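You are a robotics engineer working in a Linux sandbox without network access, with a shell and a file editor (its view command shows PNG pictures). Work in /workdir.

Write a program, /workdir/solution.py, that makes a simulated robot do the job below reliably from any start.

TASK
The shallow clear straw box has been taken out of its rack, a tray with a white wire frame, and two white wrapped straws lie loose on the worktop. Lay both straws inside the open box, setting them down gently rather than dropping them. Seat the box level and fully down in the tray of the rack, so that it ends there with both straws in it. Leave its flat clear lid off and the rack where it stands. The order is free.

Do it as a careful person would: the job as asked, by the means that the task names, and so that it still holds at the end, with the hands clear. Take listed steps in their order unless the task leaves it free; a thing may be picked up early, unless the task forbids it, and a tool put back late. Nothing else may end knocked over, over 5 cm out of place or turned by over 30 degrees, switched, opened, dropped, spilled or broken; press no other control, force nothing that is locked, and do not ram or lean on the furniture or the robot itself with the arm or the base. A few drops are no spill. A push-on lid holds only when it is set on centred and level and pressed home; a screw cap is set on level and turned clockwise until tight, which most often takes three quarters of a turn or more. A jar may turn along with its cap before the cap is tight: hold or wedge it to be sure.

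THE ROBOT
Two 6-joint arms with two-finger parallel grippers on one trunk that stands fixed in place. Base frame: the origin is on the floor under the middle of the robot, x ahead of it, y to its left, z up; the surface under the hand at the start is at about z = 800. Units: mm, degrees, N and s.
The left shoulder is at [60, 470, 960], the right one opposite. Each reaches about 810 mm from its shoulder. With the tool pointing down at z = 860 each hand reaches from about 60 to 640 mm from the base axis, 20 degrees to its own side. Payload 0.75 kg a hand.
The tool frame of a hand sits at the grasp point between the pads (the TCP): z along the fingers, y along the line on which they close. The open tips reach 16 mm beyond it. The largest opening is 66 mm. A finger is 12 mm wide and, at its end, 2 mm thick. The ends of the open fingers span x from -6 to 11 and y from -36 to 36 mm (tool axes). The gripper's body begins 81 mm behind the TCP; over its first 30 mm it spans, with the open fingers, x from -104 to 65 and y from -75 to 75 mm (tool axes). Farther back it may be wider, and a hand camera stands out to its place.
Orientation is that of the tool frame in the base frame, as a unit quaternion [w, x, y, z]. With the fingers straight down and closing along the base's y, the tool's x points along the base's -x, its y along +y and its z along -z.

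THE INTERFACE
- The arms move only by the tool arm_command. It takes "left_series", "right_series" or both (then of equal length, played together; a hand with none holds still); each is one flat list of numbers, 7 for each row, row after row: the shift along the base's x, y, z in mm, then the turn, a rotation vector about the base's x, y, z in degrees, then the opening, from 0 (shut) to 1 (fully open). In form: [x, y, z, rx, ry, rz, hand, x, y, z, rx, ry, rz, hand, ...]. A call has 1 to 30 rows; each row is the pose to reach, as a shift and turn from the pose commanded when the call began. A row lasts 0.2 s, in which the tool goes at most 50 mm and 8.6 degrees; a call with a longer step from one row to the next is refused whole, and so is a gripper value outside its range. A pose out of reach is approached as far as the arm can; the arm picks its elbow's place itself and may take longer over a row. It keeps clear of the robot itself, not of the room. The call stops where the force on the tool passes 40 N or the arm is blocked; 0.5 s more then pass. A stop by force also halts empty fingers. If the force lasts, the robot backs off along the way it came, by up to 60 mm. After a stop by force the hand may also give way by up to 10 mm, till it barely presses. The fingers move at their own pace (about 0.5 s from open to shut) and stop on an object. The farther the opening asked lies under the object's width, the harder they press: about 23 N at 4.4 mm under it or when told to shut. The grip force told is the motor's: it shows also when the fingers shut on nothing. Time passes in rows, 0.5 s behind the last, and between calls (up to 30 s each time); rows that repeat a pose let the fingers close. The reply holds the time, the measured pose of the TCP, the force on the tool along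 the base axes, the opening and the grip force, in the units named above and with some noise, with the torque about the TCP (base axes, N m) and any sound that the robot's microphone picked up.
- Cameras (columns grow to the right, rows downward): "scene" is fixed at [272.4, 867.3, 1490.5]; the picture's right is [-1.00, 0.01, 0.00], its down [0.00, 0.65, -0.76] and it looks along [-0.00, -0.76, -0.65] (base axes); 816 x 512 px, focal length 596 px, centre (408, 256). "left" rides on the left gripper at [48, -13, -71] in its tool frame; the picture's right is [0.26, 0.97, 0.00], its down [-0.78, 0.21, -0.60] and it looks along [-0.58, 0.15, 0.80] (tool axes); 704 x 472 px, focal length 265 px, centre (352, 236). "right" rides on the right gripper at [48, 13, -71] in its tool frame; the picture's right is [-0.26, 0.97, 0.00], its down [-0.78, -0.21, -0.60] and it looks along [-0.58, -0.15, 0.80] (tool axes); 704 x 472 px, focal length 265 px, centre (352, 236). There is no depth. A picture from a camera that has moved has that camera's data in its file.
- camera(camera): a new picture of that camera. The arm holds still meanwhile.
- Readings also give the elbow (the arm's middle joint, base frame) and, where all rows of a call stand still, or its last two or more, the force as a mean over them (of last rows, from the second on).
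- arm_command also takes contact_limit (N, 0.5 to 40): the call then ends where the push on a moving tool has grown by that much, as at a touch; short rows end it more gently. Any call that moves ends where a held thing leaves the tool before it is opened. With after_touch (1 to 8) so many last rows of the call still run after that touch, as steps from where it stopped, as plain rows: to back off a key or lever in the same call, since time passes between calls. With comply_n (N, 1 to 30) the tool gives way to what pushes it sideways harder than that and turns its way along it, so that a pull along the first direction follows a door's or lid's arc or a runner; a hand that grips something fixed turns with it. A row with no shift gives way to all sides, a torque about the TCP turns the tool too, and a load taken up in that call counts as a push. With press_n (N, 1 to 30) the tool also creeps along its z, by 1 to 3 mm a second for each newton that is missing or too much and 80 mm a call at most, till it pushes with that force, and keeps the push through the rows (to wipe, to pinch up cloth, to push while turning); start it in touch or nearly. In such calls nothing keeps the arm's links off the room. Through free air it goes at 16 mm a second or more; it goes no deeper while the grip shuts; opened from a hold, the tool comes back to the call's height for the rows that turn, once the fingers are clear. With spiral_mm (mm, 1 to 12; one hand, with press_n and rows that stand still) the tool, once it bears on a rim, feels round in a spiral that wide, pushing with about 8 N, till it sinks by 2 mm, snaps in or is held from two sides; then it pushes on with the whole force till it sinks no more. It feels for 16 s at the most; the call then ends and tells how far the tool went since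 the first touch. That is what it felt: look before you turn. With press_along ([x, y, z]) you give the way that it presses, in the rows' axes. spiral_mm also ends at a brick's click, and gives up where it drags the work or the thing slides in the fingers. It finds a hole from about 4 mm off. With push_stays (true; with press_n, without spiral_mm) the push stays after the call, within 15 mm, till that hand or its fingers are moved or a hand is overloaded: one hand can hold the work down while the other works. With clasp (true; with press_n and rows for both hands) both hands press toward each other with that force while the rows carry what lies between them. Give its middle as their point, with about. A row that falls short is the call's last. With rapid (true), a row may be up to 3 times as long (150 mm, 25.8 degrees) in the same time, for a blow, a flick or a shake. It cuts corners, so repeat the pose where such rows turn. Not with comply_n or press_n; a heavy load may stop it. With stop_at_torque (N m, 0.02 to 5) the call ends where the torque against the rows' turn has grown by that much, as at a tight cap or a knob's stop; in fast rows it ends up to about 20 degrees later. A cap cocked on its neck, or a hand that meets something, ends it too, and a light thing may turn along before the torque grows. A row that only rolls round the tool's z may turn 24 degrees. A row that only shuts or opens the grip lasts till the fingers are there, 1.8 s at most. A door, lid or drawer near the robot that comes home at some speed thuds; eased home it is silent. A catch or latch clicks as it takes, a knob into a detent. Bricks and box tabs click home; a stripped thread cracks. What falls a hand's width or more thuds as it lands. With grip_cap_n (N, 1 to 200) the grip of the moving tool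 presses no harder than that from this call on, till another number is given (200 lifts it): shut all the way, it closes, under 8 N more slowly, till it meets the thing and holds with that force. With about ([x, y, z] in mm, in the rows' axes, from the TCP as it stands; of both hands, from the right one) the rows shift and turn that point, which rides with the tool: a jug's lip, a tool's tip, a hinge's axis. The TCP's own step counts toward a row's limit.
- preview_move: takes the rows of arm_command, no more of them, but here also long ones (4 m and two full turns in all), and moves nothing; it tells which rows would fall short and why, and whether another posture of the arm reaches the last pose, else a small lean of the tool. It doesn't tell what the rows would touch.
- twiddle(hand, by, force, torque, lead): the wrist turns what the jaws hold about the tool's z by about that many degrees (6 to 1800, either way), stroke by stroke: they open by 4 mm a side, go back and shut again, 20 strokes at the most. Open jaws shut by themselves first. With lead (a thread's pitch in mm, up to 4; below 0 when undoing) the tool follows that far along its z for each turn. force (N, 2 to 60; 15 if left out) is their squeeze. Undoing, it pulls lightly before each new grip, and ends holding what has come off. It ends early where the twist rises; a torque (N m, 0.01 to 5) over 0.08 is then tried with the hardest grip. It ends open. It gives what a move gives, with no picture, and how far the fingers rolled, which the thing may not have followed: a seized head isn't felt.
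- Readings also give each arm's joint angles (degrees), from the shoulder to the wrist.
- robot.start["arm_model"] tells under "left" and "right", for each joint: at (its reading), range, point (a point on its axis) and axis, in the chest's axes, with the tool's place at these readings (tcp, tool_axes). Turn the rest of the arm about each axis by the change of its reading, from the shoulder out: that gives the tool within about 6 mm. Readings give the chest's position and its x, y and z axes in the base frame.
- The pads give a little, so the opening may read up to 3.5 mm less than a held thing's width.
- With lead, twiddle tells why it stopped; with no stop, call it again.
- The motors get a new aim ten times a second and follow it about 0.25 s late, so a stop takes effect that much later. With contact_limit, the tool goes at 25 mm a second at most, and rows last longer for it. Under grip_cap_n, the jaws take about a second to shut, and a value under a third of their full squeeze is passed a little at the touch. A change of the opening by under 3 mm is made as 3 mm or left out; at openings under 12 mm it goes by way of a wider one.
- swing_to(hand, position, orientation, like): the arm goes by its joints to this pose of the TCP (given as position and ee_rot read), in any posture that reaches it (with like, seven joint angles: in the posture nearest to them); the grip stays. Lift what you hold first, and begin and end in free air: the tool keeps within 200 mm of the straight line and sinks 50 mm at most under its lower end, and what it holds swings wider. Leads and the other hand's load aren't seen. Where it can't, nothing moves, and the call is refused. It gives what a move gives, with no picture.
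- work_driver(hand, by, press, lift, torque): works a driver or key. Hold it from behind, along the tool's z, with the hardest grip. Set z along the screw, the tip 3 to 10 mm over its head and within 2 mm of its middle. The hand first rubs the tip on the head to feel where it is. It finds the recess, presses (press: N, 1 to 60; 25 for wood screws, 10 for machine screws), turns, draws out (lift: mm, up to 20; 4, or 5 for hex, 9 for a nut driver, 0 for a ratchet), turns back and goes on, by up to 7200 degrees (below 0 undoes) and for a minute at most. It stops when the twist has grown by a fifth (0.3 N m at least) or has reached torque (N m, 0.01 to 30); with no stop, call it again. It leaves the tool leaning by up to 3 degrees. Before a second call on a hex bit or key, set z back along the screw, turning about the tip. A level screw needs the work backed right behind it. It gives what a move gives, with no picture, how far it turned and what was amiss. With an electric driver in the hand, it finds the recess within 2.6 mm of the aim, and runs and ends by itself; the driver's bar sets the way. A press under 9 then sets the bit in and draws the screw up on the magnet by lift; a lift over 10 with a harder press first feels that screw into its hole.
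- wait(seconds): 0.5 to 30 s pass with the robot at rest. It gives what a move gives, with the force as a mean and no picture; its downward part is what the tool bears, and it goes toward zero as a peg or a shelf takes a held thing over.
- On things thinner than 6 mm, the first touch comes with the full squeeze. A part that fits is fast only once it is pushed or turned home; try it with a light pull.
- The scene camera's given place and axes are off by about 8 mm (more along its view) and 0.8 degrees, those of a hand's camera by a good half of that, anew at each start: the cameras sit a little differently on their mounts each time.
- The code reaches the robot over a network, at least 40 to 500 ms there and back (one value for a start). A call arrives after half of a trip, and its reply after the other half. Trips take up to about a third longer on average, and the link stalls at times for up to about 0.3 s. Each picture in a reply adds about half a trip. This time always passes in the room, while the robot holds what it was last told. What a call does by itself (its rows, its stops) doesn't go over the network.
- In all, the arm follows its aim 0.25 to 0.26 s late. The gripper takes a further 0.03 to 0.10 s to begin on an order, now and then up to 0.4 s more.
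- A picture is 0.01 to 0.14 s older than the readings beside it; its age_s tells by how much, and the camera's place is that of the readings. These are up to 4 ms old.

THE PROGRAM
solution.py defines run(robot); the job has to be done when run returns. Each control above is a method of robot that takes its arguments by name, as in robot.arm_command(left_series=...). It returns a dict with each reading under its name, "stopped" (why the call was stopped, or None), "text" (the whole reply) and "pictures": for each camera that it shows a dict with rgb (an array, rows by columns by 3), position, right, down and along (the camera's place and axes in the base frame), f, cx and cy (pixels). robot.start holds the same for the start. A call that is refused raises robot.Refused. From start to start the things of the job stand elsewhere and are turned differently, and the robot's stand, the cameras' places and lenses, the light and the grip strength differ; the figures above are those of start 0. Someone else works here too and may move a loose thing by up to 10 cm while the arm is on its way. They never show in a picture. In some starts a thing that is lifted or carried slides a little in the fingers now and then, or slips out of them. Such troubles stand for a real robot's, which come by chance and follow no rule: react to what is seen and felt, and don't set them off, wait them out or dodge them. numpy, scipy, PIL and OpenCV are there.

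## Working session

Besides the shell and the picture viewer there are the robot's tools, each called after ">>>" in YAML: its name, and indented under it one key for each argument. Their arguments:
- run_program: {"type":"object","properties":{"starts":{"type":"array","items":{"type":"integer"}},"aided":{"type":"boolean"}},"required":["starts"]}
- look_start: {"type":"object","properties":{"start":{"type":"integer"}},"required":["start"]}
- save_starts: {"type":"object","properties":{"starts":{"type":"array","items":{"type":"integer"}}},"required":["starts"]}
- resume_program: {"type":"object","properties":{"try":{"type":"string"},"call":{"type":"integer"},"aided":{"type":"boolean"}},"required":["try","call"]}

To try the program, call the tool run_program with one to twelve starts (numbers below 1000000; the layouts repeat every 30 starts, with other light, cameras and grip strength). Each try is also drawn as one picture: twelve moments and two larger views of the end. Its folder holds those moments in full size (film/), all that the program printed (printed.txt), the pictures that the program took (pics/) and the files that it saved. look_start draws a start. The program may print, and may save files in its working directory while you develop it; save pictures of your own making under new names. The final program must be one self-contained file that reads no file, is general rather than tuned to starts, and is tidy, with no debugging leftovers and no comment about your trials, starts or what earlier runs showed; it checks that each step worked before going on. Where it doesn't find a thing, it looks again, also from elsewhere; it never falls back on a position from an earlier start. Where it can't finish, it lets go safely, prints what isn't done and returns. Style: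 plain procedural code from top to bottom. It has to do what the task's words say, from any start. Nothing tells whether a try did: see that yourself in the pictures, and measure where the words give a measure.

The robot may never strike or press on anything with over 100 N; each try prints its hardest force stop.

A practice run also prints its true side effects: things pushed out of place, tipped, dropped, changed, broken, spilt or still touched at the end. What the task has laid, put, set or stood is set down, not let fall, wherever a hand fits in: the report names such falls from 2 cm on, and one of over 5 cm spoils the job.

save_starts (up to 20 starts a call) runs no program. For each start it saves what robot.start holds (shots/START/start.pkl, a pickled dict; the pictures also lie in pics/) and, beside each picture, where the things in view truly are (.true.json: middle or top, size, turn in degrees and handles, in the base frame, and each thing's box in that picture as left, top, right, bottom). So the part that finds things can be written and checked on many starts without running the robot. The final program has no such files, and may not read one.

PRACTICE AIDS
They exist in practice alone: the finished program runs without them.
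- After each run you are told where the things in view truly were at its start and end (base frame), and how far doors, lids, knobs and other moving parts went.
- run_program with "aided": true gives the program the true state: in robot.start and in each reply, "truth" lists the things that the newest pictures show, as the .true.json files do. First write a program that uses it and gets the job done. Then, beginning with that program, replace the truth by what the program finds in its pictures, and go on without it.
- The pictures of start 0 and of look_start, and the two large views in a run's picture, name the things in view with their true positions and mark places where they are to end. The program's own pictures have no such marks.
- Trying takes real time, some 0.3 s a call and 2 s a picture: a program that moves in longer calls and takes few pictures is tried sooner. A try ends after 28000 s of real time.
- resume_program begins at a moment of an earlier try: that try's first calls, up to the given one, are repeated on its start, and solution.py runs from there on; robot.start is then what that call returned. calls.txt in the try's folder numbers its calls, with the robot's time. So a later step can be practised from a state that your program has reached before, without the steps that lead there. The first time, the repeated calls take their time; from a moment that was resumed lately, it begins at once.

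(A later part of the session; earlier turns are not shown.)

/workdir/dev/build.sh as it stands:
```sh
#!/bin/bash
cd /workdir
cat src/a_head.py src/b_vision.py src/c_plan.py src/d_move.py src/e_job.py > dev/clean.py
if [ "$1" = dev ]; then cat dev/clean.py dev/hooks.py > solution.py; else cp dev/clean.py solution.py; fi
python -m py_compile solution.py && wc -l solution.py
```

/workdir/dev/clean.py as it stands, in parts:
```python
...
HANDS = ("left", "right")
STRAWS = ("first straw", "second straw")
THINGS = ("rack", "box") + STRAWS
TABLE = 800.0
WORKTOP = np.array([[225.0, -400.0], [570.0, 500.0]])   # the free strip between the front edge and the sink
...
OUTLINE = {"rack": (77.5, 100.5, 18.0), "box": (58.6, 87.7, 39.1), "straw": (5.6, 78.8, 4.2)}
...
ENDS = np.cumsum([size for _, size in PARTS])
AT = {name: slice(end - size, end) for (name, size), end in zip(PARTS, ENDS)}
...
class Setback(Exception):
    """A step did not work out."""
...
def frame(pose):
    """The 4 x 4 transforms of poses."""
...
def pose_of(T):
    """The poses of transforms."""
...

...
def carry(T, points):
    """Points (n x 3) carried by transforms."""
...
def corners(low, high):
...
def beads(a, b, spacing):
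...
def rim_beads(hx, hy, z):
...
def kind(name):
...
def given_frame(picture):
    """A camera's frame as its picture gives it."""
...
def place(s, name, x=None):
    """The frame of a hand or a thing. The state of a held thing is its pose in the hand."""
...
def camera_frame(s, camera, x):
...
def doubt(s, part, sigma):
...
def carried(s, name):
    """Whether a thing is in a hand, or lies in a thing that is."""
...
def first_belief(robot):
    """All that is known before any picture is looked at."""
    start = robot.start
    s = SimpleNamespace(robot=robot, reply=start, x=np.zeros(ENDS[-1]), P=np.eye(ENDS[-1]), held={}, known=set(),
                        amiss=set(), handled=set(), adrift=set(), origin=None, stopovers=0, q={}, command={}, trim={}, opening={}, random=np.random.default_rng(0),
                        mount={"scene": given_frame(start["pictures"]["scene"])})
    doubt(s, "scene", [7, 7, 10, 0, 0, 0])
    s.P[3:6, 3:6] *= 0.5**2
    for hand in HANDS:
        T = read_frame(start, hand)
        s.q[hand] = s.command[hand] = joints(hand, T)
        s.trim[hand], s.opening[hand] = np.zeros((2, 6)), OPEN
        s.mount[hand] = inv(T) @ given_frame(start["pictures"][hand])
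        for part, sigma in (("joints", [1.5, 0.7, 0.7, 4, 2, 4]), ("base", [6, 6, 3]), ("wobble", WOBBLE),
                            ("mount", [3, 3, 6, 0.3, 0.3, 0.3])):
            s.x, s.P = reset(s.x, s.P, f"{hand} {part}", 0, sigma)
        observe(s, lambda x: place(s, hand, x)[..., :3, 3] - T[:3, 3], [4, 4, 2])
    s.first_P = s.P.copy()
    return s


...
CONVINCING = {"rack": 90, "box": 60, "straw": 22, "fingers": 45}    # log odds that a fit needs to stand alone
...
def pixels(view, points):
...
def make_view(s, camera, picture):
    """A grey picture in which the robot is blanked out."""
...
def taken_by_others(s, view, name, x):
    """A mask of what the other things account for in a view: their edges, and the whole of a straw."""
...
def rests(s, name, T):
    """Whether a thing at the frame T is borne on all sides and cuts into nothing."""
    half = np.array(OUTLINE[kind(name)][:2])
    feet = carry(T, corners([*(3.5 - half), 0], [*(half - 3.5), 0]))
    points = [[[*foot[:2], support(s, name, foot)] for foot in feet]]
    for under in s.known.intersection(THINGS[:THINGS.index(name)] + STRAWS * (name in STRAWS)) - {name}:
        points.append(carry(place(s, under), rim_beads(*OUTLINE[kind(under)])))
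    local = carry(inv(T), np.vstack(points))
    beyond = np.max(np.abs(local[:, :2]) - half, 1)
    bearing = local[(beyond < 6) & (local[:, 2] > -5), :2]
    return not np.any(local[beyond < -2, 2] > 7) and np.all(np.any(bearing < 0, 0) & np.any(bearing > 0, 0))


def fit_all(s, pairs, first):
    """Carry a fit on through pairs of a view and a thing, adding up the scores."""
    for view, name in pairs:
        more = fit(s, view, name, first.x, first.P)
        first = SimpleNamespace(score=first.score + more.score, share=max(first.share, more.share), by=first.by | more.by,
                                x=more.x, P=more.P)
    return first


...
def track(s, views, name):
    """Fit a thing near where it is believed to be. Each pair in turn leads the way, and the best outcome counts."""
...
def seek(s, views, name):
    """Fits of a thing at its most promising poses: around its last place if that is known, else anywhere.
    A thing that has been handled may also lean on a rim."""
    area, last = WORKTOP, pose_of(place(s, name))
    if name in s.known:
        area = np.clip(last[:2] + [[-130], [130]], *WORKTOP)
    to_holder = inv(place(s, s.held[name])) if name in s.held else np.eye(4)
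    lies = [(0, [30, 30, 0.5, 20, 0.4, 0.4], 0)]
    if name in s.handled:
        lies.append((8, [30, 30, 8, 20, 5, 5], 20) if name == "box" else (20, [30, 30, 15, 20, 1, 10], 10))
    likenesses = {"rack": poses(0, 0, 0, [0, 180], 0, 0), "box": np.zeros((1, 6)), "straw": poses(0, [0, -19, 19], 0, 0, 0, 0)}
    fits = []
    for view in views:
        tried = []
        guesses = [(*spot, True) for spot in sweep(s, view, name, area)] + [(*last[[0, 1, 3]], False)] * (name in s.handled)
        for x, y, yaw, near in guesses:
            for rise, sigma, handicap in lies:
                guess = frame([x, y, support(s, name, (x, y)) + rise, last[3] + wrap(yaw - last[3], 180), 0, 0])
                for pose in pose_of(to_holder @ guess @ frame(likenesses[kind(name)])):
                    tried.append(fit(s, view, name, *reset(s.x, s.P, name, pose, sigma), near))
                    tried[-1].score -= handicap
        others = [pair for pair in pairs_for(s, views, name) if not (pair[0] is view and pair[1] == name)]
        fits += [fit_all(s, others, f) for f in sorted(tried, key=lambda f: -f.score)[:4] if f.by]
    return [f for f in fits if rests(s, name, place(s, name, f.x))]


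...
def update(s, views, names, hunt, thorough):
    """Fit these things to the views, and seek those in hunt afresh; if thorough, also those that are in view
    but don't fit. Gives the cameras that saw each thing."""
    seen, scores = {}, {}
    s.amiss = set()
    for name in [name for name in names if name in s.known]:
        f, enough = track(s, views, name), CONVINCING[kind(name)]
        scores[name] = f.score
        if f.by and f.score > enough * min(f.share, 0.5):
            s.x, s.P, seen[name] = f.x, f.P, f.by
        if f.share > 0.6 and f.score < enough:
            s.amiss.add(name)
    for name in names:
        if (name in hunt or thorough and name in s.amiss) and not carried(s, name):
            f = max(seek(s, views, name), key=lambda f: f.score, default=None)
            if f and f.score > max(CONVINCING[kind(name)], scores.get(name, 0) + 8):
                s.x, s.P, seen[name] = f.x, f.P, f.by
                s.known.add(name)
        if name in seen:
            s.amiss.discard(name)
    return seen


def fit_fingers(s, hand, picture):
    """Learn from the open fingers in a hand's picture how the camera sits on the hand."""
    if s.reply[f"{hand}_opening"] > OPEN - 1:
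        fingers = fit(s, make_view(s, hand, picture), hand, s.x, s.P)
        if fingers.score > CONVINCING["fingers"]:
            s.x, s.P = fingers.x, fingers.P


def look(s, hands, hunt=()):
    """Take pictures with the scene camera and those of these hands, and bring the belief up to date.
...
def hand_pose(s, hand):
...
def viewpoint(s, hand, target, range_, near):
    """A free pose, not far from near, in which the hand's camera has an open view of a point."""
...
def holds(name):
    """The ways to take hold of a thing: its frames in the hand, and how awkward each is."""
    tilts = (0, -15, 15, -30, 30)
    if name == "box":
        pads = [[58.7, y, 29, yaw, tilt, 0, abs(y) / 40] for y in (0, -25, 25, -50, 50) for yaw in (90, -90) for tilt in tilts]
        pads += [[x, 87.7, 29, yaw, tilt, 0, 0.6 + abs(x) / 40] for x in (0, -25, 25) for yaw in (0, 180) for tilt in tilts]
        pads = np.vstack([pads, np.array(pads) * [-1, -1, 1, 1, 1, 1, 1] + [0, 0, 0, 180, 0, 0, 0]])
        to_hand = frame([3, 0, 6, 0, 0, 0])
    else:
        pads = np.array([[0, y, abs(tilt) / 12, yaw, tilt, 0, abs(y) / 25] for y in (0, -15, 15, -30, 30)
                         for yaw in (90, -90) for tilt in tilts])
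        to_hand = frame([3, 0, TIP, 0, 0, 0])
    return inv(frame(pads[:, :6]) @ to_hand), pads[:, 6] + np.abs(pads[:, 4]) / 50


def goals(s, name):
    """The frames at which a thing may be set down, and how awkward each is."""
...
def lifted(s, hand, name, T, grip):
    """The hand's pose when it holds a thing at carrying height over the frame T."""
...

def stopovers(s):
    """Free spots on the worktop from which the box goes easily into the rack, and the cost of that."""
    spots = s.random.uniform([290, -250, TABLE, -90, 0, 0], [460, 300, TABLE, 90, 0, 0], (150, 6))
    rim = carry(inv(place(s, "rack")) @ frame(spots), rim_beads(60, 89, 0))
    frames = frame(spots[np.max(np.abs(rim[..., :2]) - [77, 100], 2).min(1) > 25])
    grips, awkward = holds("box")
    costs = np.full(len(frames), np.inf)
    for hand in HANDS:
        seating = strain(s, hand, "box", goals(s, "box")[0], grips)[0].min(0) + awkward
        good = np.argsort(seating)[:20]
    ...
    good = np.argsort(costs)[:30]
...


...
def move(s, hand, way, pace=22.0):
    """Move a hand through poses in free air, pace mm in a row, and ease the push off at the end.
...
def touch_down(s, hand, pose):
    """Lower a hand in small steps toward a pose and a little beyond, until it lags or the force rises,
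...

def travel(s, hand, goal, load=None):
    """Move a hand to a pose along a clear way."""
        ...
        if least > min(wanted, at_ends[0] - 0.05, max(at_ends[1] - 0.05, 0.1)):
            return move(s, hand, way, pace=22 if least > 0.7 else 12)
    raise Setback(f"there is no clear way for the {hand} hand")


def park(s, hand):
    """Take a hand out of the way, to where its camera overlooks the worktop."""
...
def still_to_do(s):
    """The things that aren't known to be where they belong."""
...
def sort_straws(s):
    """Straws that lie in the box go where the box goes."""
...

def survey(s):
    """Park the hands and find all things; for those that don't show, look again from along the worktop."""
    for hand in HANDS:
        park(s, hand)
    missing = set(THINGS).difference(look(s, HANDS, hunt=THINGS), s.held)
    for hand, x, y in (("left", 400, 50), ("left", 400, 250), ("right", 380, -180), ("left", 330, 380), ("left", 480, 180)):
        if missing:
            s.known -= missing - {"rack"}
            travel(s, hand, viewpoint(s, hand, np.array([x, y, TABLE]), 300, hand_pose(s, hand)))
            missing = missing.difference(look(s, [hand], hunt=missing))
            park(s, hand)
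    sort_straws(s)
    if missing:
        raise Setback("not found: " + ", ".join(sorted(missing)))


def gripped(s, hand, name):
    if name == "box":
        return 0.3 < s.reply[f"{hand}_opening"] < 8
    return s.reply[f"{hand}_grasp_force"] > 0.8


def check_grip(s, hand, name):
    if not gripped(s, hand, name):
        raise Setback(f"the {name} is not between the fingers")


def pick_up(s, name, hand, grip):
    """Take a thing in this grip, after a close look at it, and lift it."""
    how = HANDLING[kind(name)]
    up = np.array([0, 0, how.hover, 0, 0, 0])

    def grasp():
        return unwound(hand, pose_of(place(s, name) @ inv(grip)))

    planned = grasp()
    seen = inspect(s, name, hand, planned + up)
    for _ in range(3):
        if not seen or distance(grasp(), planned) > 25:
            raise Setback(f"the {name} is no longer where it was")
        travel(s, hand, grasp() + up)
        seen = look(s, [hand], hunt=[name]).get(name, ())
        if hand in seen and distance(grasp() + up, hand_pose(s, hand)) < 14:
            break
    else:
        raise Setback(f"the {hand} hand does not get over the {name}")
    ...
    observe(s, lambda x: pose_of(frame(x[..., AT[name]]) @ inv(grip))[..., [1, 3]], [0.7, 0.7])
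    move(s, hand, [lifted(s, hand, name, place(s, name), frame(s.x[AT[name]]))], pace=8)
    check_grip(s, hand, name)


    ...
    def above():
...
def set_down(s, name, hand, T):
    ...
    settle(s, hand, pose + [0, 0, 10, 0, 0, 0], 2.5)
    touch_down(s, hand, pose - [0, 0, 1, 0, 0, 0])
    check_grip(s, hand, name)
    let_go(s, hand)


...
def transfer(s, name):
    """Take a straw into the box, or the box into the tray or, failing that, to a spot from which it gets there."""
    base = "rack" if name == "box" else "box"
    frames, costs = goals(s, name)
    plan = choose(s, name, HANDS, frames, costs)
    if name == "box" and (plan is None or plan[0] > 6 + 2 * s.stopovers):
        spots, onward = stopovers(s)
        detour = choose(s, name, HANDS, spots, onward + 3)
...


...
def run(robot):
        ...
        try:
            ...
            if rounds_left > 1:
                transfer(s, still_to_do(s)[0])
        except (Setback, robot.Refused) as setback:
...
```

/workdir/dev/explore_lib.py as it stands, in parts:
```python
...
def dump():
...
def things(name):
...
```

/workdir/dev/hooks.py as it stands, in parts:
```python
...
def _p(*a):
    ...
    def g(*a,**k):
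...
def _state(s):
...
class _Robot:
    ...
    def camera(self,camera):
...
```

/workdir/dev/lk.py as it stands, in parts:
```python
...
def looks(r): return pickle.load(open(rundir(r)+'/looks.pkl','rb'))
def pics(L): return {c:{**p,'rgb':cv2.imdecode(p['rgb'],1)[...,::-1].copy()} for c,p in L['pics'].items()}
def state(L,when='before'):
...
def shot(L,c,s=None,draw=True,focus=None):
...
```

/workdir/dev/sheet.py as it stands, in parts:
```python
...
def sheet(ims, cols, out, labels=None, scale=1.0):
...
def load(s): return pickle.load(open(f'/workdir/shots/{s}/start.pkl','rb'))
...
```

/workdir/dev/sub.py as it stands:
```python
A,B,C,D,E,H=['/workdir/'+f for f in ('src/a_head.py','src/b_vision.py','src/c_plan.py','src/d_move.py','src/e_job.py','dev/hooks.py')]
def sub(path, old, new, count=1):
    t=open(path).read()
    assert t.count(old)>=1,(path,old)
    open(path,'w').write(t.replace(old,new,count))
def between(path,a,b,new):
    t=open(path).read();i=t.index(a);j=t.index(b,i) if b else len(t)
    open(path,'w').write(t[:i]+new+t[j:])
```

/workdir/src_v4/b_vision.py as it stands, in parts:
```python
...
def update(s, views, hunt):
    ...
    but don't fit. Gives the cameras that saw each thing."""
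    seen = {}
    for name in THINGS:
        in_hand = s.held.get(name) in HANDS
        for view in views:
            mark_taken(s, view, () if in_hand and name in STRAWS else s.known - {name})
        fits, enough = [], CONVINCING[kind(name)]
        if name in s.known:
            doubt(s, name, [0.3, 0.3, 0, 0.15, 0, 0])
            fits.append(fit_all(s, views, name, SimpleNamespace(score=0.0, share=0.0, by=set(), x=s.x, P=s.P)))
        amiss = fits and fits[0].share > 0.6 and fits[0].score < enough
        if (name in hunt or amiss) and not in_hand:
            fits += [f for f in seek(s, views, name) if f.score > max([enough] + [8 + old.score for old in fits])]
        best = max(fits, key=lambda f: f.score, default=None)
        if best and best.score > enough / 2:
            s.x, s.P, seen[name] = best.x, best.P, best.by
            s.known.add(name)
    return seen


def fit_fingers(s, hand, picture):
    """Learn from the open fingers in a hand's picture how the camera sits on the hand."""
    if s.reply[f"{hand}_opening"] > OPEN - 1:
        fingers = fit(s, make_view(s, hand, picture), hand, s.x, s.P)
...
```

View /workdir/dev/v.png

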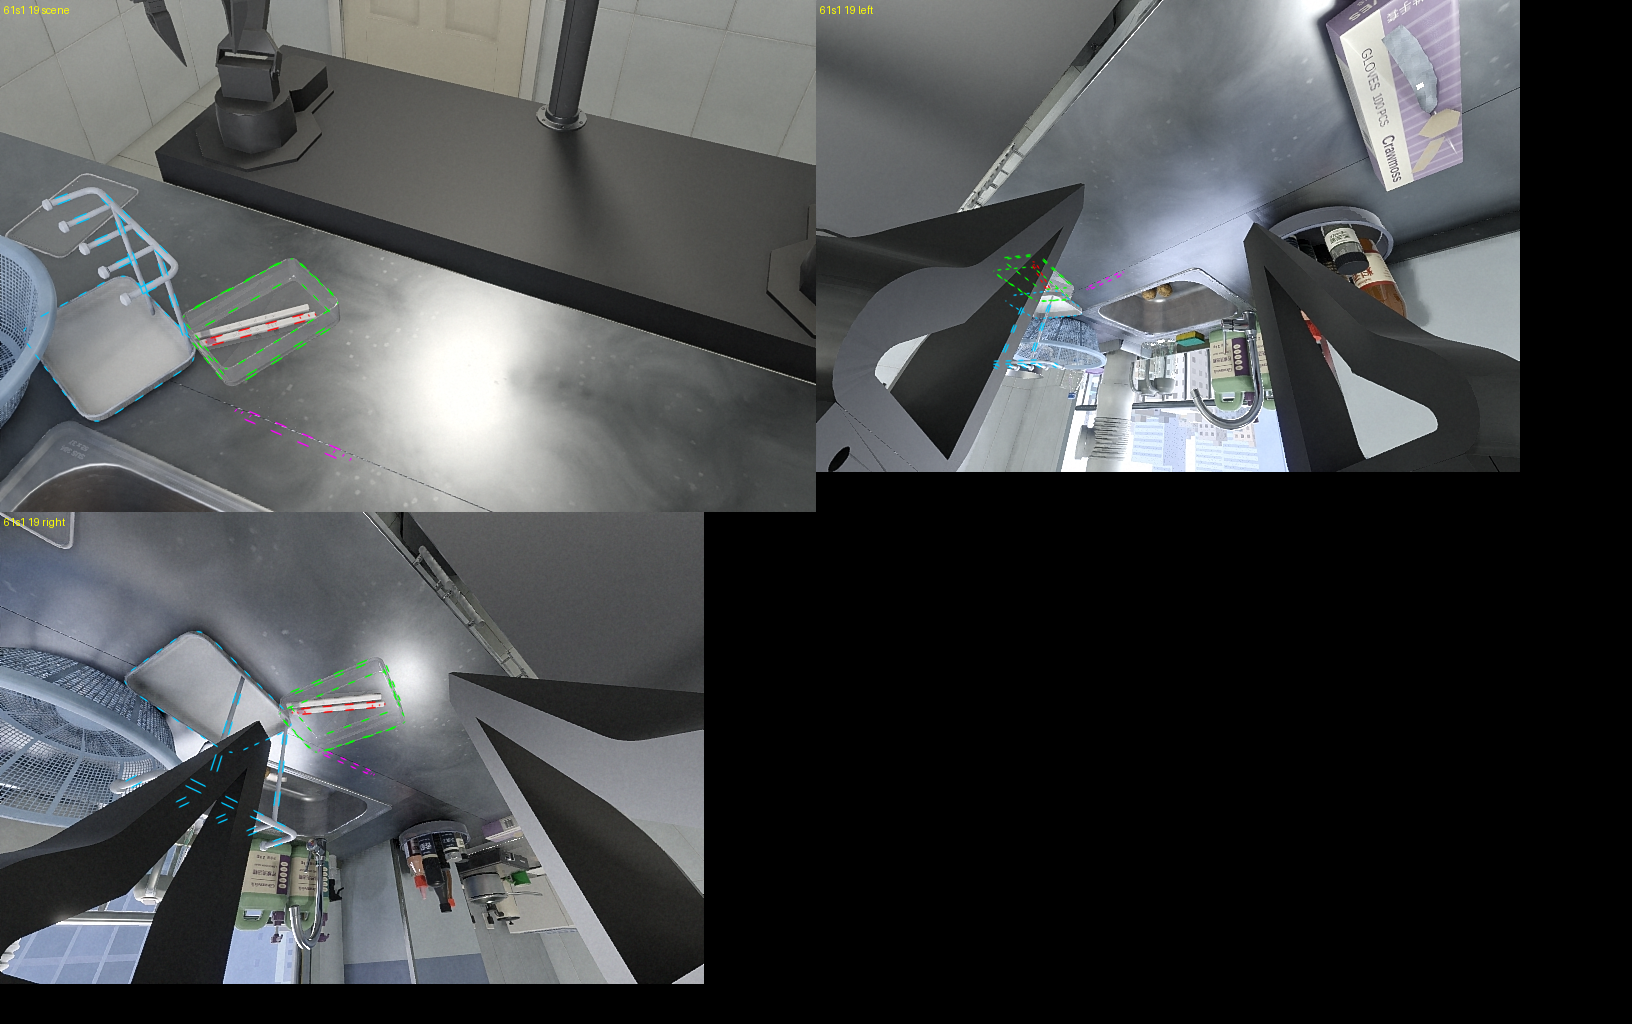

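```bash
cd /workdir && export OMP_NUM_THREADS=1 OPENBLAS_NUM_THREADS=1 && cat > dev/white.py <<'E'
import sys; sys.path.insert(0,'/workdir/dev')
from lk import *
R=[]
for d in sorted(glob.glob('/workdir/runs/0[2-9]*/looks.pkl')):
    try: LL=pickle.load(open(d,'rb'))
    except Exception: continue
    for i,L in enumerate(LL):
        s=state(L,'after')
        if len(s.x)!=ENDS[-1]: break
        P=pics(L);T=[t['centre'] for t in L['truth'] if t['name']=='wrapped straw']
        for c in L['cameras']:
            v=make_view(s,c,P[c])
            for n in STRAWS:
                if n not in s.known or not T or n not in L['seen'] or c not in L['seen'][n]: continue
                ok=min(norm(place(s,n)[:3,3]-t) for t in np.array(T))<12
                M=inv(camera_frame(s,c,s.x))@place(s,n);g=[]
                for x in (0,-12,12):
                    uv=pixels(v,carry(M,beads((x,-70,5),(x,70,5),5))).astype(np.float32)
                    a=cv2.remap(v.grey,uv[None],None,cv2.INTER_LINEAR,borderValue=np.nan)[0];g.append(np.nanmedian(a) if np.isfinite(a).sum()>4 else np.nan)
                R.append((d[14:25],i,c,ok,*g,np.median(v.whole),np.percentile(v.whole,95)))
pickle.dump(R,open('/tmp/white.pkl','wb'))
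for ok in (1,0):
  for sc in (1,0):
    A=np.array([r[4:] for r in R if r[3]==ok and (r[2]=='scene')==sc]);A=A[np.isfinite(A[:,0])]
    print(ok,sc,len(A),'spine',np.percentile(A[:,0],[0,1,5,25,50,75,95,100]),'over median',np.percentile(A[:,0]/A[:,3]*10,[0,1,5,25,50,75,95,100]),'over flank',np.nanpercentile(A[:,0]-np.nanmin(A[:,1:3],1),[0,1,5,25,50,75,95,100]))
for r in sorted([r for r in R if r[3] and np.isfinite(r[4])],key=lambda r:r[4])[:15]: print(r[:4],np.array(r[4:]))
print()
for r in [r for r in R if not r[3]][:30]: print(r[:4],np.array(r[4:]))
E
python dev/white.py 2>&1 | grep -v Warn | tail -60
```

```text
Traceback (most recent call last):
  File "/workdir/dev/white.py", line 14, in <module>
    if n not in s.known or not T or n not in L['seen'] or c not in L['seen'][n]: continue
                                                                   ~~~~~~~~~^^^
TypeError: 'set' object is not subscriptable
```

```bash
cd /workdir && export OMP_NUM_THREADS=1 OPENBLAS_NUM_THREADS=1 && sed -i "s/if len(s.x)!=ENDS\[-1\]: break/if len(s.x)!=ENDS[-1] or not isinstance(L['seen'],dict): break/" dev/white.py && python dev/white.py 2>&1 | grep -v Warn | tail -60
```

```text
1 1 917 spine [123.7 151.  156.9 178.6 194.7 216.6 241.8 250.2] over median [11.7 16.3 17.3 19.  20.4 22.2 25.1 31.7] over flank [-27.5 -20.9  22.4  59.3  85.5 114.  143.7 167.7]
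1 0 991 spine [ 99.5 150.8 171.9 196.1 209.8 222.  241.7 254.6] over median [13.1 15.3 17.2 19.5 21.2 22.8 25.  28.1] over flank [  0.3  18.8  38.3  71.   89.3 111.2 140.6 162.4]
0 1 89 spine [105.8 109.4 112.8 180.1 194.8 204.6 214.4 235.3] over median [10.2 10.4 11.5 19.3 20.4 20.8 21.1 22.8] over flank [  0.8   1.2   1.5  35.8  55.4  64.3  81.1 140.6]
0 0 91 spine [ 82.2 103.6 123.9 154.8 197.7 207.8 225.8 234. ] over median [ 8.6 11.5 13.4 16.4 20.1 21.9 23.3 25.5] over flank [ 11.3  16.7  22.9  56.   71.5  76.9 104.3 117. ]
('061_start20', 5, 'right', np.True_) [ 99.5  81.  146.3  68.4 129.1]
('061_start1/', 18, 'scene', np.True_) [123.7 204.5 111.2 105.6 209.4]
('061_start1/', 18, 'right', np.True_) [127.5 183.  127.2  97.4 183. ]
('030_start19', 3, 'right', np.True_) [137.7  94.3  97.7  92.5 190.4]
('061_start20', 10, 'right', np.True_) [140.  111.9  91.7  61.8 129.2]
('030_start3/', 17, 'scene', np.True_) [142.7  99.4  97.9  60.8 138. ]
('025_start3/', 2, 'scene', np.True_) [142.8  43.1  39.2  63.5 145.4]
('030_start2/', 3, 'right', np.True_) [143.3 120.8 120.8  94.4 188.6]
('024_start19', 35, 'scene', np.True_) [143.9 122.9 127.1  82.5 163.5]
('061_start20', 12, 'right', np.True_) [145.   86.9  93.   74.4 145.8]
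('061_start20', 3, 'right', np.True_) [146.   87.1 105.9  65.  126.2]
('061_start20', 17, 'right', np.True_) [147.   95.1  93.9  66.4 131.2]
('061_start7/', 8, 'right', np.True_) [147.5 107.7 151.9  83.8 157.9]
('030_start3/', 21, 'scene', np.True_) [148.   78.7  78.6  59.  139.6]
('030_start3/', 17, 'scene', np.True_) [148.   94.7  99.6  60.8 138. ]

('024_start19', 16, 'scene', np.False_) [181.7  99.8 105.   87.8 181.6]
('024_start19', 16, 'right', np.False_) [198.5 184.6 175.9  91.9 182.7]
('024_start19', 17, 'scene', np.False_) [179.4 101.9 103.7  85.6 178.8]
('024_start19', 18, 'scene', np.False_) [180.5 101.8 105.2  86.6 181.6]
('024_start19', 19, 'scene', np.False_) [181.1 101.2 106.7  86.  181.7]
('024_start19', 19, 'right', np.False_) [188.8  94.8 102.5  76.6 168.2]
('024_start19', 20, 'scene', np.False_) [180.9 102.  105.9  88.3 181.8]
('024_start19', 21, 'scene', np.False_) [180.5 101.9 107.2  86.4 181.5]
('024_start19', 22, 'scene', np.False_) [180.7 100.9 106.2  88.1 181.5]
('024_start19', 22, 'right', np.False_) [189.  178.3 170.8  87.7 174. ]
('024_start19', 23, 'scene', np.False_) [180.2 102.6 105.9  86.4 179.5]
('024_start19', 24, 'scene', np.False_) [180.1 103.2 106.8  86.6 181.7]
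('024_start19', 25, 'scene', np.False_) [180.1 101.4 107.8  86.7 181.5]
('024_start19', 25, 'right', np.False_) [177.1  89.4  98.1  73.4 158.1]
('024_start19', 26, 'scene', np.False_) [181.2 102.5 106.1  86.8 181.5]
('024_start19', 27, 'scene', np.False_) [181.3 103.  105.6  86.  181.6]
('024_start19', 28, 'scene', np.False_) [179.9 101.9 105.9  87.8 181.6]
('024_start19', 28, 'right', np.False_) [213.9 202.5 196.6  99.4 196.2]
('024_start19', 29, 'scene', np.False_) [181.  102.4 105.8  85.1 178.4]
('024_start19', 30, 'scene', np.False_) [179.7 101.7 106.6  86.3 181.5]
('024_start19', 30, 'left', np.False_) [206.5 112.6 116.9  81.  201.5]
('024_start2/', 5, 'scene', np.False_) [235.3  94.7  98.3 103.2 185.1]
('024_start22', 21, 'left', np.False_) [194.9 141.6 137.4  96.6 182.6]
('024_start22', 22, 'left', np.False_) [224.7 163.8 162.6 111.8 209.5]
('024_start22', 23, 'right', np.False_) [202.2 148.  148.9  94.6 183.9]
('024_start22', 24, 'scene', np.False_) [204.6 165.5 148.7 106.3 164.8]
('024_start22', 24, 'right', np.False_) [224.5 161.  157.8 104.4 199.4]
('024_start22', 26, 'scene', np.False_) [204.6 165.8 149.  103.3 161.4]
('024_start22', 27, 'scene', np.False_) [205.  167.6 148.3 105.  164.4]
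('024_start22', 27, 'right', np.False_) [197.7 147.4 147.2  88.8 177.4]
```

```bash
cd /workdir && export OMP_NUM_THREADS=1 OPENBLAS_NUM_THREADS=1 && python - <<'E'
import sys; sys.path.insert(0,'/workdir/dev')
from lk import *
ims=[];lab=[]
for r in ('61s0','61s4','61s5','61s7','61s20'):
    for i,L in enumerate(looks(r)):
        h=L['before']['held'].get('box')
        if h:
            ims.append(shot(L,h));lab.append('%s %d %s'%(r,i,h))
            if len(ims)<9 and r in('61s4','61s7'): ims.append(shot(L,'scene'));lab.append('%s %d scene'%(r,i))
sheet(ims,3,'/workdir/dev/v.png',lab,.75)
E
```

```text
(no output)
```

View /workdir/dev/v.png

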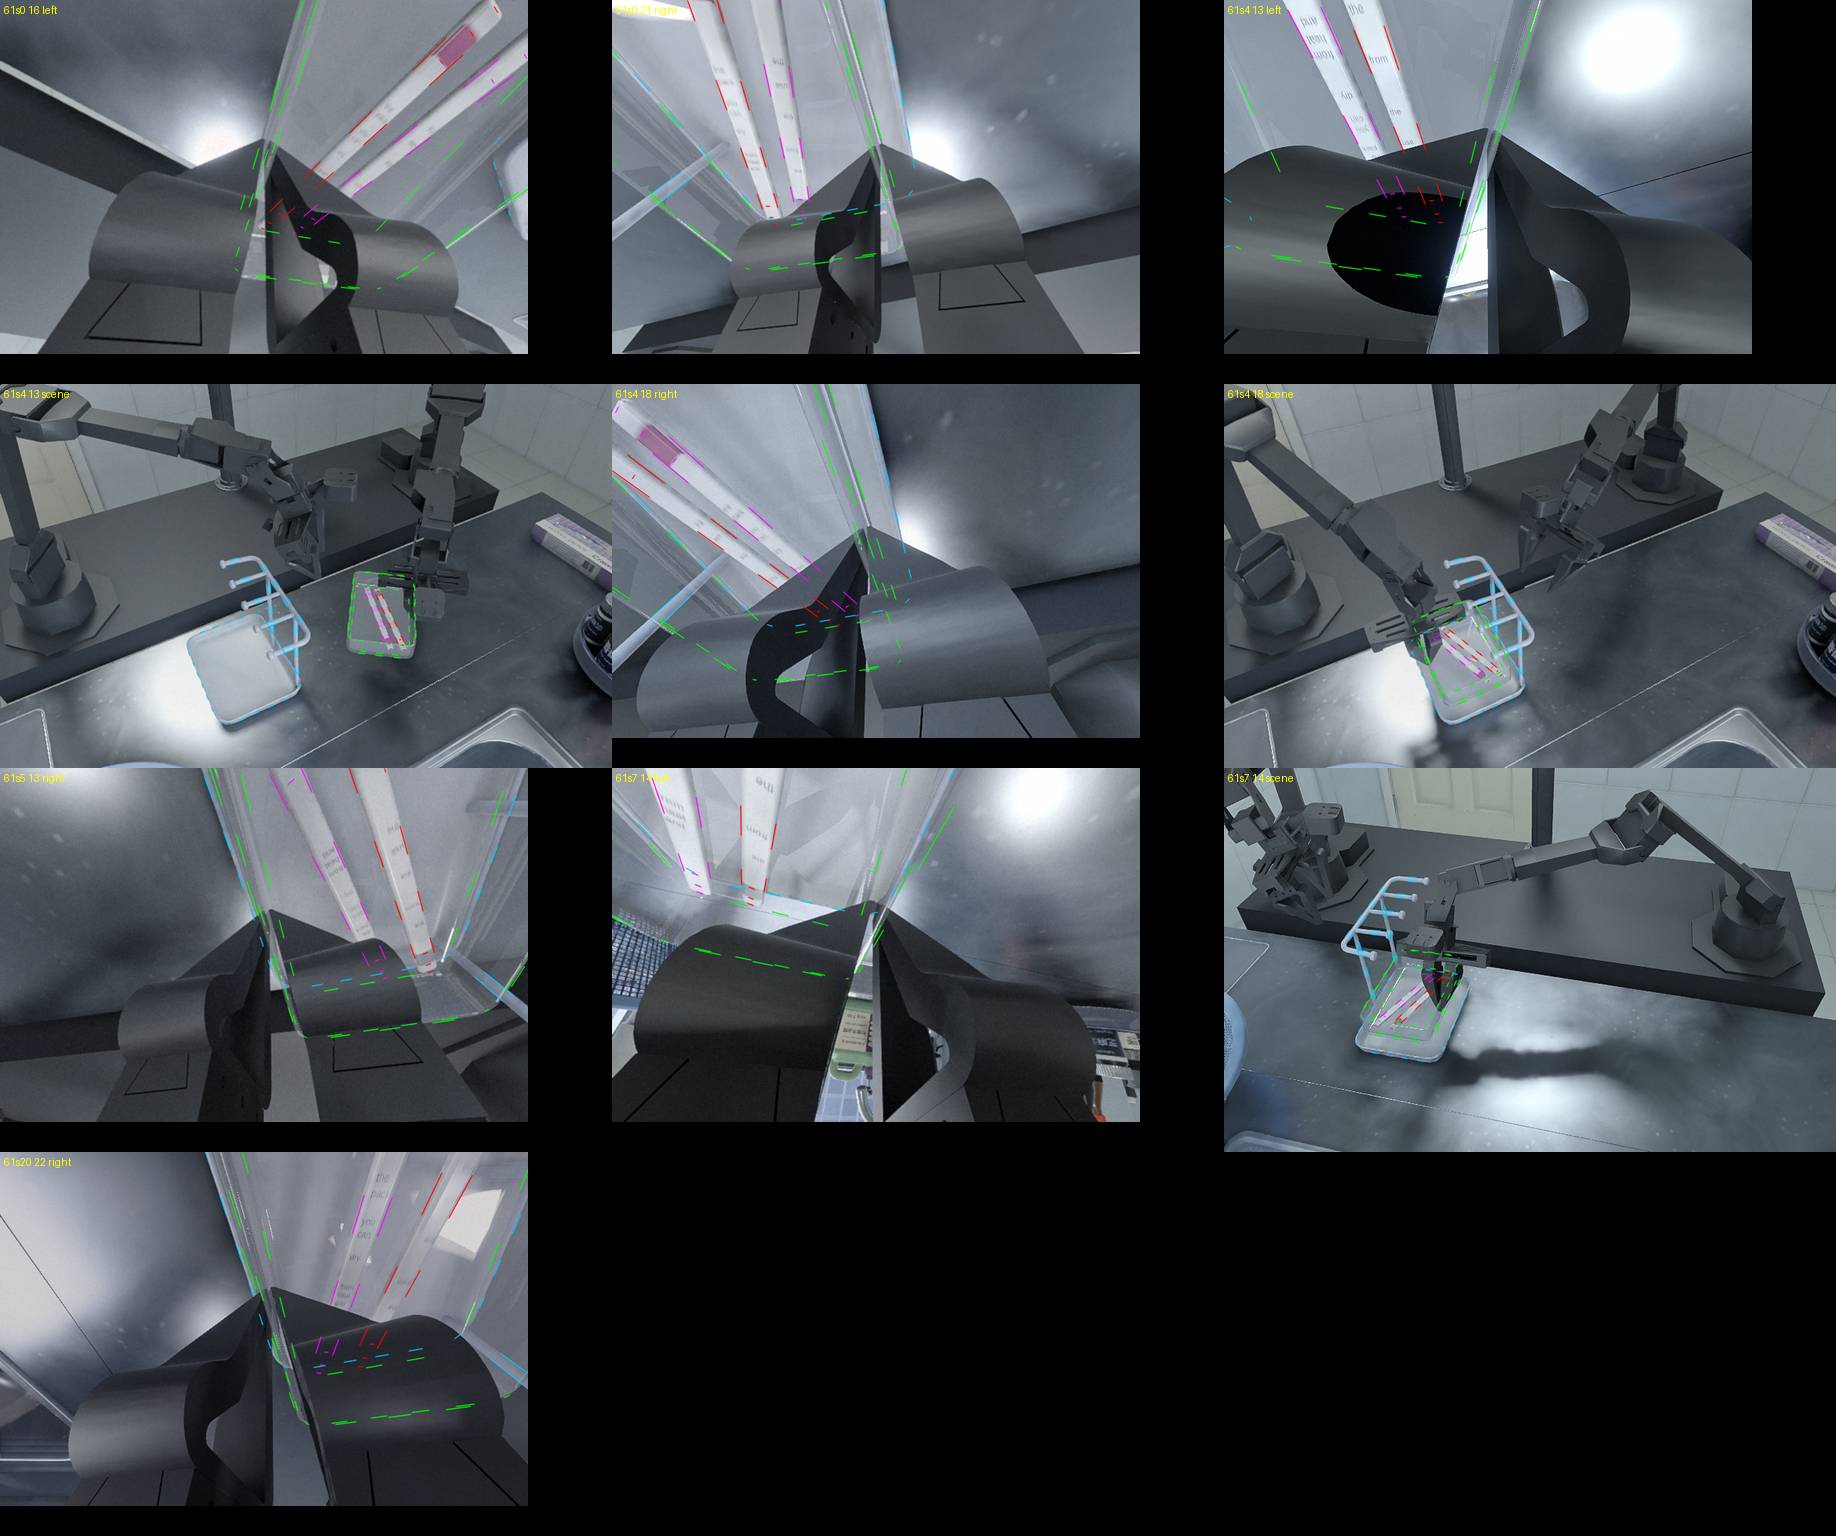

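```bash
cd /workdir && export OMP_NUM_THREADS=1 OPENBLAS_NUM_THREADS=1 && python - <<'E'
import sys; sys.path.insert(0,'dev')
from sub import *
# ---- belief
between(A,'    s = SimpleNamespace(robot=robot','    doubt(s, "scene"','''    s = SimpleNamespace(robot=robot, reply=start, random=np.random.default_rng(0), x=np.zeros(ENDS[-1]), P=np.eye(ENDS[-1]))
    s.known, s.amiss, s.handled = set(), set(), set()   # things: found, not fitting the pictures, touched
    s.held = {}                                         # the hand or the box that a thing rides with
    s.origin = s.imprint = None                         # where the held thing came from, and how it looked in the hand
    s.tries, s.stopovers = dict.fromkeys(THINGS, 0), 0
    s.q, s.command, s.trim, s.opening = {}, {}, {}, {}
    s.adrift = set()                                    # arms whose commanded pose isn't known exactly
    s.mount = {"scene": given_frame(start["pictures"]["scene"])}
''')
# ---- vision
sub(B,'''def fit_all(s, pairs, first):''','''def white(s, view, straw, x):
    """Whether a straw is clearly brighter than most of the view, as its wrapper is."""
    spine = pixels(view, carry(inv(camera_frame(s, view.camera, x)) @ place(s, straw, x), beads((0, -70, 5), (0, 70, 5), 5)))
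    grey = cv2.remap(view.grey, np.float32([spine]), None, cv2.INTER_LINEAR, borderValue=np.nan)
    return 2 * np.sum(grey > 1.35 * np.median(view.whole)) > np.isfinite(grey).sum()


def fit_all(s, pairs, first):''')
sub(B,'''        fits += [fit_all(s, others, f) for f in sorted(tried, key=lambda f: -f.score)[:4] if f.by]
    return [f for f in fits if rests(s, name, place(s, name, f.x))]''','''        tried = [f for f in tried if f.by and (name not in STRAWS or white(s, view, name, f.x))]
        fits += [fit_all(s, others, f) for f in sorted(tried, key=lambda f: -f.score)[:4]]
    return [f for f in fits if rests(s, name, place(s, name, f.x))]''')
sub(B,'''    feet = carry(T, corners([*(3.5 - half), 0], [*(half - 3.5), 0]))
''','''    if np.any(np.abs(np.clip(T[:2, 3], *WORKTOP) - T[:2, 3]) > 20):
        return False
    feet = carry(T, corners([*(3.5 - half), 0], [*(half - 3.5), 0]))
''')
sub(B,'"""Whether a thing at the frame T is borne on all sides and cuts into nothing."""','"""Whether a thing at the frame T is on the worktop, is borne on all sides and cuts into nothing."""')
t=open(B).read().rstrip('\n')+'''


def imprint(s, hand):
    """The fine detail that a hand's camera sees of the box in its grip and of the straws in that."""
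    view = make_view(s, hand, s.robot.camera(camera=hand)["pictures"][hand])
    detail = np.tanh((cv2.GaussianBlur(view.grey, (0, 0), 1.5) - cv2.GaussianBlur(view.grey, (0, 0), 4)) / 2)
    return np.nan_to_num(detail) * cv2.dilate(taken_by_others(s, view, "rack", s.x), np.ones((15, 15)))


def likeness(a, b):
    """How alike two imprints are, up to 1, allowing for a shift of a few pixels."""
    return cv2.matchTemplate(np.pad(a, 6), b, cv2.TM_CCORR_NORMED).max()


'''
open(B,'w').write(t)
# ---- plan
sub(C,'''def stopovers(s):''','''def gap_to_rack(s, frames):
    """How far the box, at each of these frames, is from the rack when seen from above."""
    rim = carry(inv(place(s, "rack")) @ frames, rim_beads(60, 89, 0))
    return np.max(np.abs(rim[..., :2]) - OUTLINE["rack"][:2], 2).min(1)


def stopovers(s):''')
sub(C,'''    spots = s.random.uniform([290, -250, TABLE, -90, 0, 0], [460, 300, TABLE, 90, 0, 0], (150, 6))
    rim = carry(inv(place(s, "rack")) @ frame(spots), rim_beads(60, 89, 0))
    frames = frame(spots[np.max(np.abs(rim[..., :2]) - [77, 100], 2).min(1) > 25])
''','''    frames = frame(s.random.uniform([290, -250, TABLE, -90, 0, 0], [460, 300, TABLE, 90, 0, 0], (150, 6)))
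    frames = frames[gap_to_rack(s, frames) > 25]
''')
# ---- move
sub(D,'''def travel(s, hand, goal, load=None):''','''def gripped(s, hand, name):
    if name == "box":
        return 0.3 < s.reply[f"{hand}_opening"] < 8
    return s.reply[f"{hand}_grasp_force"] > 0.8


def check_grip(s, hand, name):
    """Make sure that a thing is still held. A box that has slid hangs low, so it must go no farther."""
    if not gripped(s, hand, name):
        raise Setback(f"the {name} is not between the fingers")
    if name == "box" and likeness(s.imprint, imprint(s, hand)) < 0.0:
        s.origin = None
        raise Setback("the box has slid in the fingers")


def haul(s, hand, way):
    """Carry the box through poses in legs, short ones near the rack, and check the grip after each."""
    way = np.vstack([hand_pose(s, hand), way])
    way = np.vstack([np.linspace(a, b, 21)[1:] for a, b in zip(way, way[1:])])
    frames = frame(way) @ frame(s.x[AT["box"]])
    feet = carry(frames, corners((-60, -89, 0), (60, 89, 0)))
    steps = norm(np.diff(feet, axis=0, prepend=feet[:1]), axis=2).max(1)
    legs = np.cumsum(steps / np.where(gap_to_rack(s, frames) < 15, 35, 150)).astype(int)
    for leg in np.unique(legs):
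        move(s, hand, way[legs == leg], pace=12)
        check_grip(s, hand, "box")


def travel(s, hand, goal, load=None):''')
sub(D,'''            return move(s, hand, way, pace=22 if least > 0.7 else 12)''','''            return haul(s, hand, way) if load == "box" else move(s, hand, way, pace=22 if least > 0.7 else 12)''')
# ---- job
between(E,'def gripped(s, hand, name):','def pick_up(','')
sub(E,'''    check_grip(s, hand, name)
    s.origin = place(s, name)
''','''    if not gripped(s, hand, name):
        raise Setback(f"the fingers have missed the {name}")
    s.origin = place(s, name)
''')
sub(E,'''    move(s, hand, [lifted(s, hand, name, place(s, name), frame(s.x[AT[name]]))], pace=8)
''','''    if name == "box":
        s.imprint = imprint(s, hand)
    move(s, hand, [lifted(s, hand, name, place(s, name), frame(s.x[AT[name]]))], pace=8)
''')
sub(E,'''    touch_down(s, hand, pose - [0, 0, 1, 0, 0, 0])
    check_grip(s, hand, name)
''','''    touch_down(s, hand, pose - [0, 0, 1, 0, 0, 0])
''')
t=open(H).read()
t+='''_imprint=imprint;_IM=[]
def imprint(s,hand):
    r=_imprint(s,hand);e=[(t['centre'],t.get('tilt')) for t in _T['truth'][-12:] if t['name']=='clear straw box'][-1:]
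    _IM.append(dict(state=_state(s),hand=hand,pic={k:(cv2.imencode('.png',v[...,::-1])[1] if k=='rgb' else v) for k,v in s.robot.pics[hand].items()},truth=e));pickle.dump(_IM,open('imprints.pkl','wb'))
    _p('#%d imprint %d'%(s.robot.n,len(_IM)-1),'%.2f'%(likeness(s.imprint,r) if s.imprint is not None else 9),pose_of(place(s,'box')),e)
    return r
'''
open(H,'w').write(t)
E
dev/build.sh dev && python dev/rp.py 61s1 18 19 | cut -c1-170
```

```text
1399 solution.py
#3 LOOK 0 ['scene', 'left', 'right'] hunt ['rack', 'box', 'first straw', 'second straw'] 17.3s
     rack   slr [ 543.1 -362.6  799.9  -22.2   -0.3   -0.5]  t-12/1.0 | t-46/1.0 [98 85 23] ERR [20.1 44.4 -0.1 -0.2  0. ]
     box    slr [ 412.7 -241.3  800.  -115.9    0.2    0.1]  [] | [202 20 0] ERR [1.6 0.6 0.  0.1 0. ]
     first  s-r [ 403.  -259.6  802.9 -150.4    0.4   -0.9] box t4/1.0 | t44/0.7 [20] ERR [-10.    0.4  -1.1 -14.4   0. ]
     second s-r [ 414.6 -247.4  801.7   28.5   -0.9   -0.2] box t19/1.0 | t64/0.8 [47 33 32] ERR [ -5.5  -2.4  -2.3 -14.5   0. ]
#3 LOOK 1 ['scene', 'left', 'right'] hunt ['rack', 'box', 'first straw', 'second straw'] 15.5s
     rack   slr [ 524.5 -406.6  800.5  -22.2    0.    -0. ]  t68/0.9 | t117/0.9 [305 158 98] ERR [ 1.5  0.4  0.5 -0.2  0. ]
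     box    s-r [ 411.9 -241.1  799.7 -116.2    0.2    0.1]  t149/0.9 | t232/0.9 [206 -19 -21] ERR [ 0.8  0.8 -0.3 -0.2  0. ]
     first  s-r [ 422.2 -244.1  804.1 -136.5   -0.1    0.2] box t9/0.8 | t11/0.9 [54 47] ERR [2.2 0.9 0.1 0.5 0. ]
     second s-r [ 414.5 -259.5  804.3   43.5   -0.    -0. ] box t15/0.9 | t0/0.9 [34 21] ERR [ 1.5  0.5  0.3 -0.5  0. ]
```

```bash
cd /workdir && export OMP_NUM_THREADS=1 OPENBLAS_NUM_THREADS=1 && python - <<'E'
import sys; sys.path.insert(0,'dev')
from sub import *
between(B,'    seen, scores = {}, {}\n','def fit_fingers','''    seen = {}
    for name in names:
        enough, tracked = CONVINCING[kind(name)], 0
        s.amiss.discard(name)
        if name in s.known:
            f = track(s, views, name)
            tracked = f.score
            if f.by and f.score > enough * min(f.share, 0.5):
                s.x, s.P, seen[name] = f.x, f.P, f.by
            if f.share > 0.6 and f.score < enough:
                s.amiss.add(name)
        if (name in hunt or thorough and name in s.amiss) and not carried(s, name):
            f = max(seek(s, views, name), key=lambda f: f.score, default=None)
            if f and f.score > max(enough, tracked + 8):
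                s.x, s.P, seen[name] = f.x, f.P, f.by
                s.known.add(name)
        if name in seen:
            s.amiss.discard(name)
    return seen


''')
between(E,'def survey(s):','def pick_up','''def survey(s):
    """Park the hands and find all things. For those that don't show, look again from near the box and
    from along the worktop."""
    for hand in HANDS:
        park(s, hand)
    missing = set(THINGS).difference(look(s, HANDS, hunt=THINGS), s.held.keys() - STRAWS)
    spots = [place(s, "box")[:2, 3]] * ("box" in s.known) + [(400, 50), (400, 250), (380, -180), (330, 380), (480, 180)]
    for x, y in spots:
        if missing:
            hand = "left" if y > 0 else "right"
            s.known -= missing - {"rack"}
            travel(s, hand, viewpoint(s, hand, np.array([x, y, TABLE]), 260, hand_pose(s, hand)))
            missing = missing.difference(look(s, [hand], hunt=missing))
            park(s, hand)
    sort_straws(s)


''')
sub(E,'''    base = "rack" if name == "box" else "box"
    frames, costs = goals(s, name)''','''    base = "rack" if name == "box" else "box"
    s.tries[name] += 1
    if not {name, "box", "rack"} <= s.known:
        raise Setback("not found: " + ", ".join(sorted(set(THINGS) - s.known)))
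    frames, costs = goals(s, name)''')
sub(E,'''                transfer(s, still_to_do(s)[0])''','''                transfer(s, min(still_to_do(s), key=lambda name: s.tries[name] // 4))''')
sub(E,'''missing = set(THINGS).difference(look(s, HANDS, hunt=THINGS), s.held.keys() - STRAWS)''','''missing = set(THINGS).difference(look(s, HANDS, hunt=THINGS))''')
E
dev/build.sh dev && python dev/rp.py 61s1 13 18 19 | cut -c1-170
```

```text
1404 solution.py
#3 LOOK 0 ['scene', 'left', 'right'] hunt ['rack', 'box', 'first straw', 'second straw'] 17.7s
     rack   slr [ 426.5 -230.3  800.2  -96.2    0.1   -0.1]  t171/1.0 | t422/1.0 [402 167 24] ERR [ 1.5 -0.3  0.2 -0.2  0. ]
     box    slr [352.1 -46.7 800.7 -76.    0.1   0.6]  [89 44] | t204/1.0 [187 151 55] ERR [-2.1  3.2  0.7  0.   0. ]
     first  s-r [356.7 -62.9 804.8 -95.8   1.8   0.4] box t18/0.9 | t29/0.9 [18 11] ERR [ 0.7 -1.   0.8  0.2  0. ]
     second s-r [353.3 -44.1 804.5  83.   -1.1  -0.6] box t24/0.9 | t40/0.9 [29] ERR [ 1.3 -0.2  0.5  0.   0. ]
#3 LOOK 1 ['scene', 'left', 'right'] hunt ['rack', 'box', 'first straw', 'second straw'] 17.9s
     rack   --- [ 426.6 -229.5  800.3  -96.3    0.    -0. ]  t-12/1.0 | t-46/1.0 [25 18 3] ERR [-96.4 177.5   0.3 -74.3   0. ]
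     box    unknown [] | [12 -1 -28]
     first  s-r [ 415.1 -258.3  806.7 -135.3    0.3   -0.7] box t4/1.0 | t44/0.7 [47 45 9] ERR [2.1 1.7 2.7 0.7 0. ]
     second s-r [ 423.1 -243.4  805.4   43.6   -0.8   -0.4] box t19/1.0 | t64/0.8 [51 48 -5] ERR [3.1 1.6 1.4 0.6 0. ]
#3 LOOK 2 ['scene', 'left', 'right'] hunt ['rack', 'box', 'first straw', 'second straw'] 16.1s
     rack   slr [ 524.4 -406.6  800.5  -22.2   -0.    -0. ]  t68/0.9 | t116/0.9 [306 158 95] ERR [ 1.4  0.4  0.5 -0.2  0. ]
     box    slr [ 411.8 -241.1  799.7 -116.2    0.2    0. ]  t149/0.9 | t235/0.9 [210 9 -10] ERR [ 0.8  0.8 -0.3 -0.2  0. ]
     first  s-r [ 414.6 -259.9  804.1 -136.4    0.     0.1] box t11/0.8 | t9/0.9 [38] ERR [ 1.6  0.1  0.1 -0.4  0. ]
     second s-r [ 408.6 -229.6  803.7   43.4   -0.     0. ] box t15/0.8 | t-1/0.6 [35] ERR [-11.4  15.4  -0.3   0.4   0. ]
```

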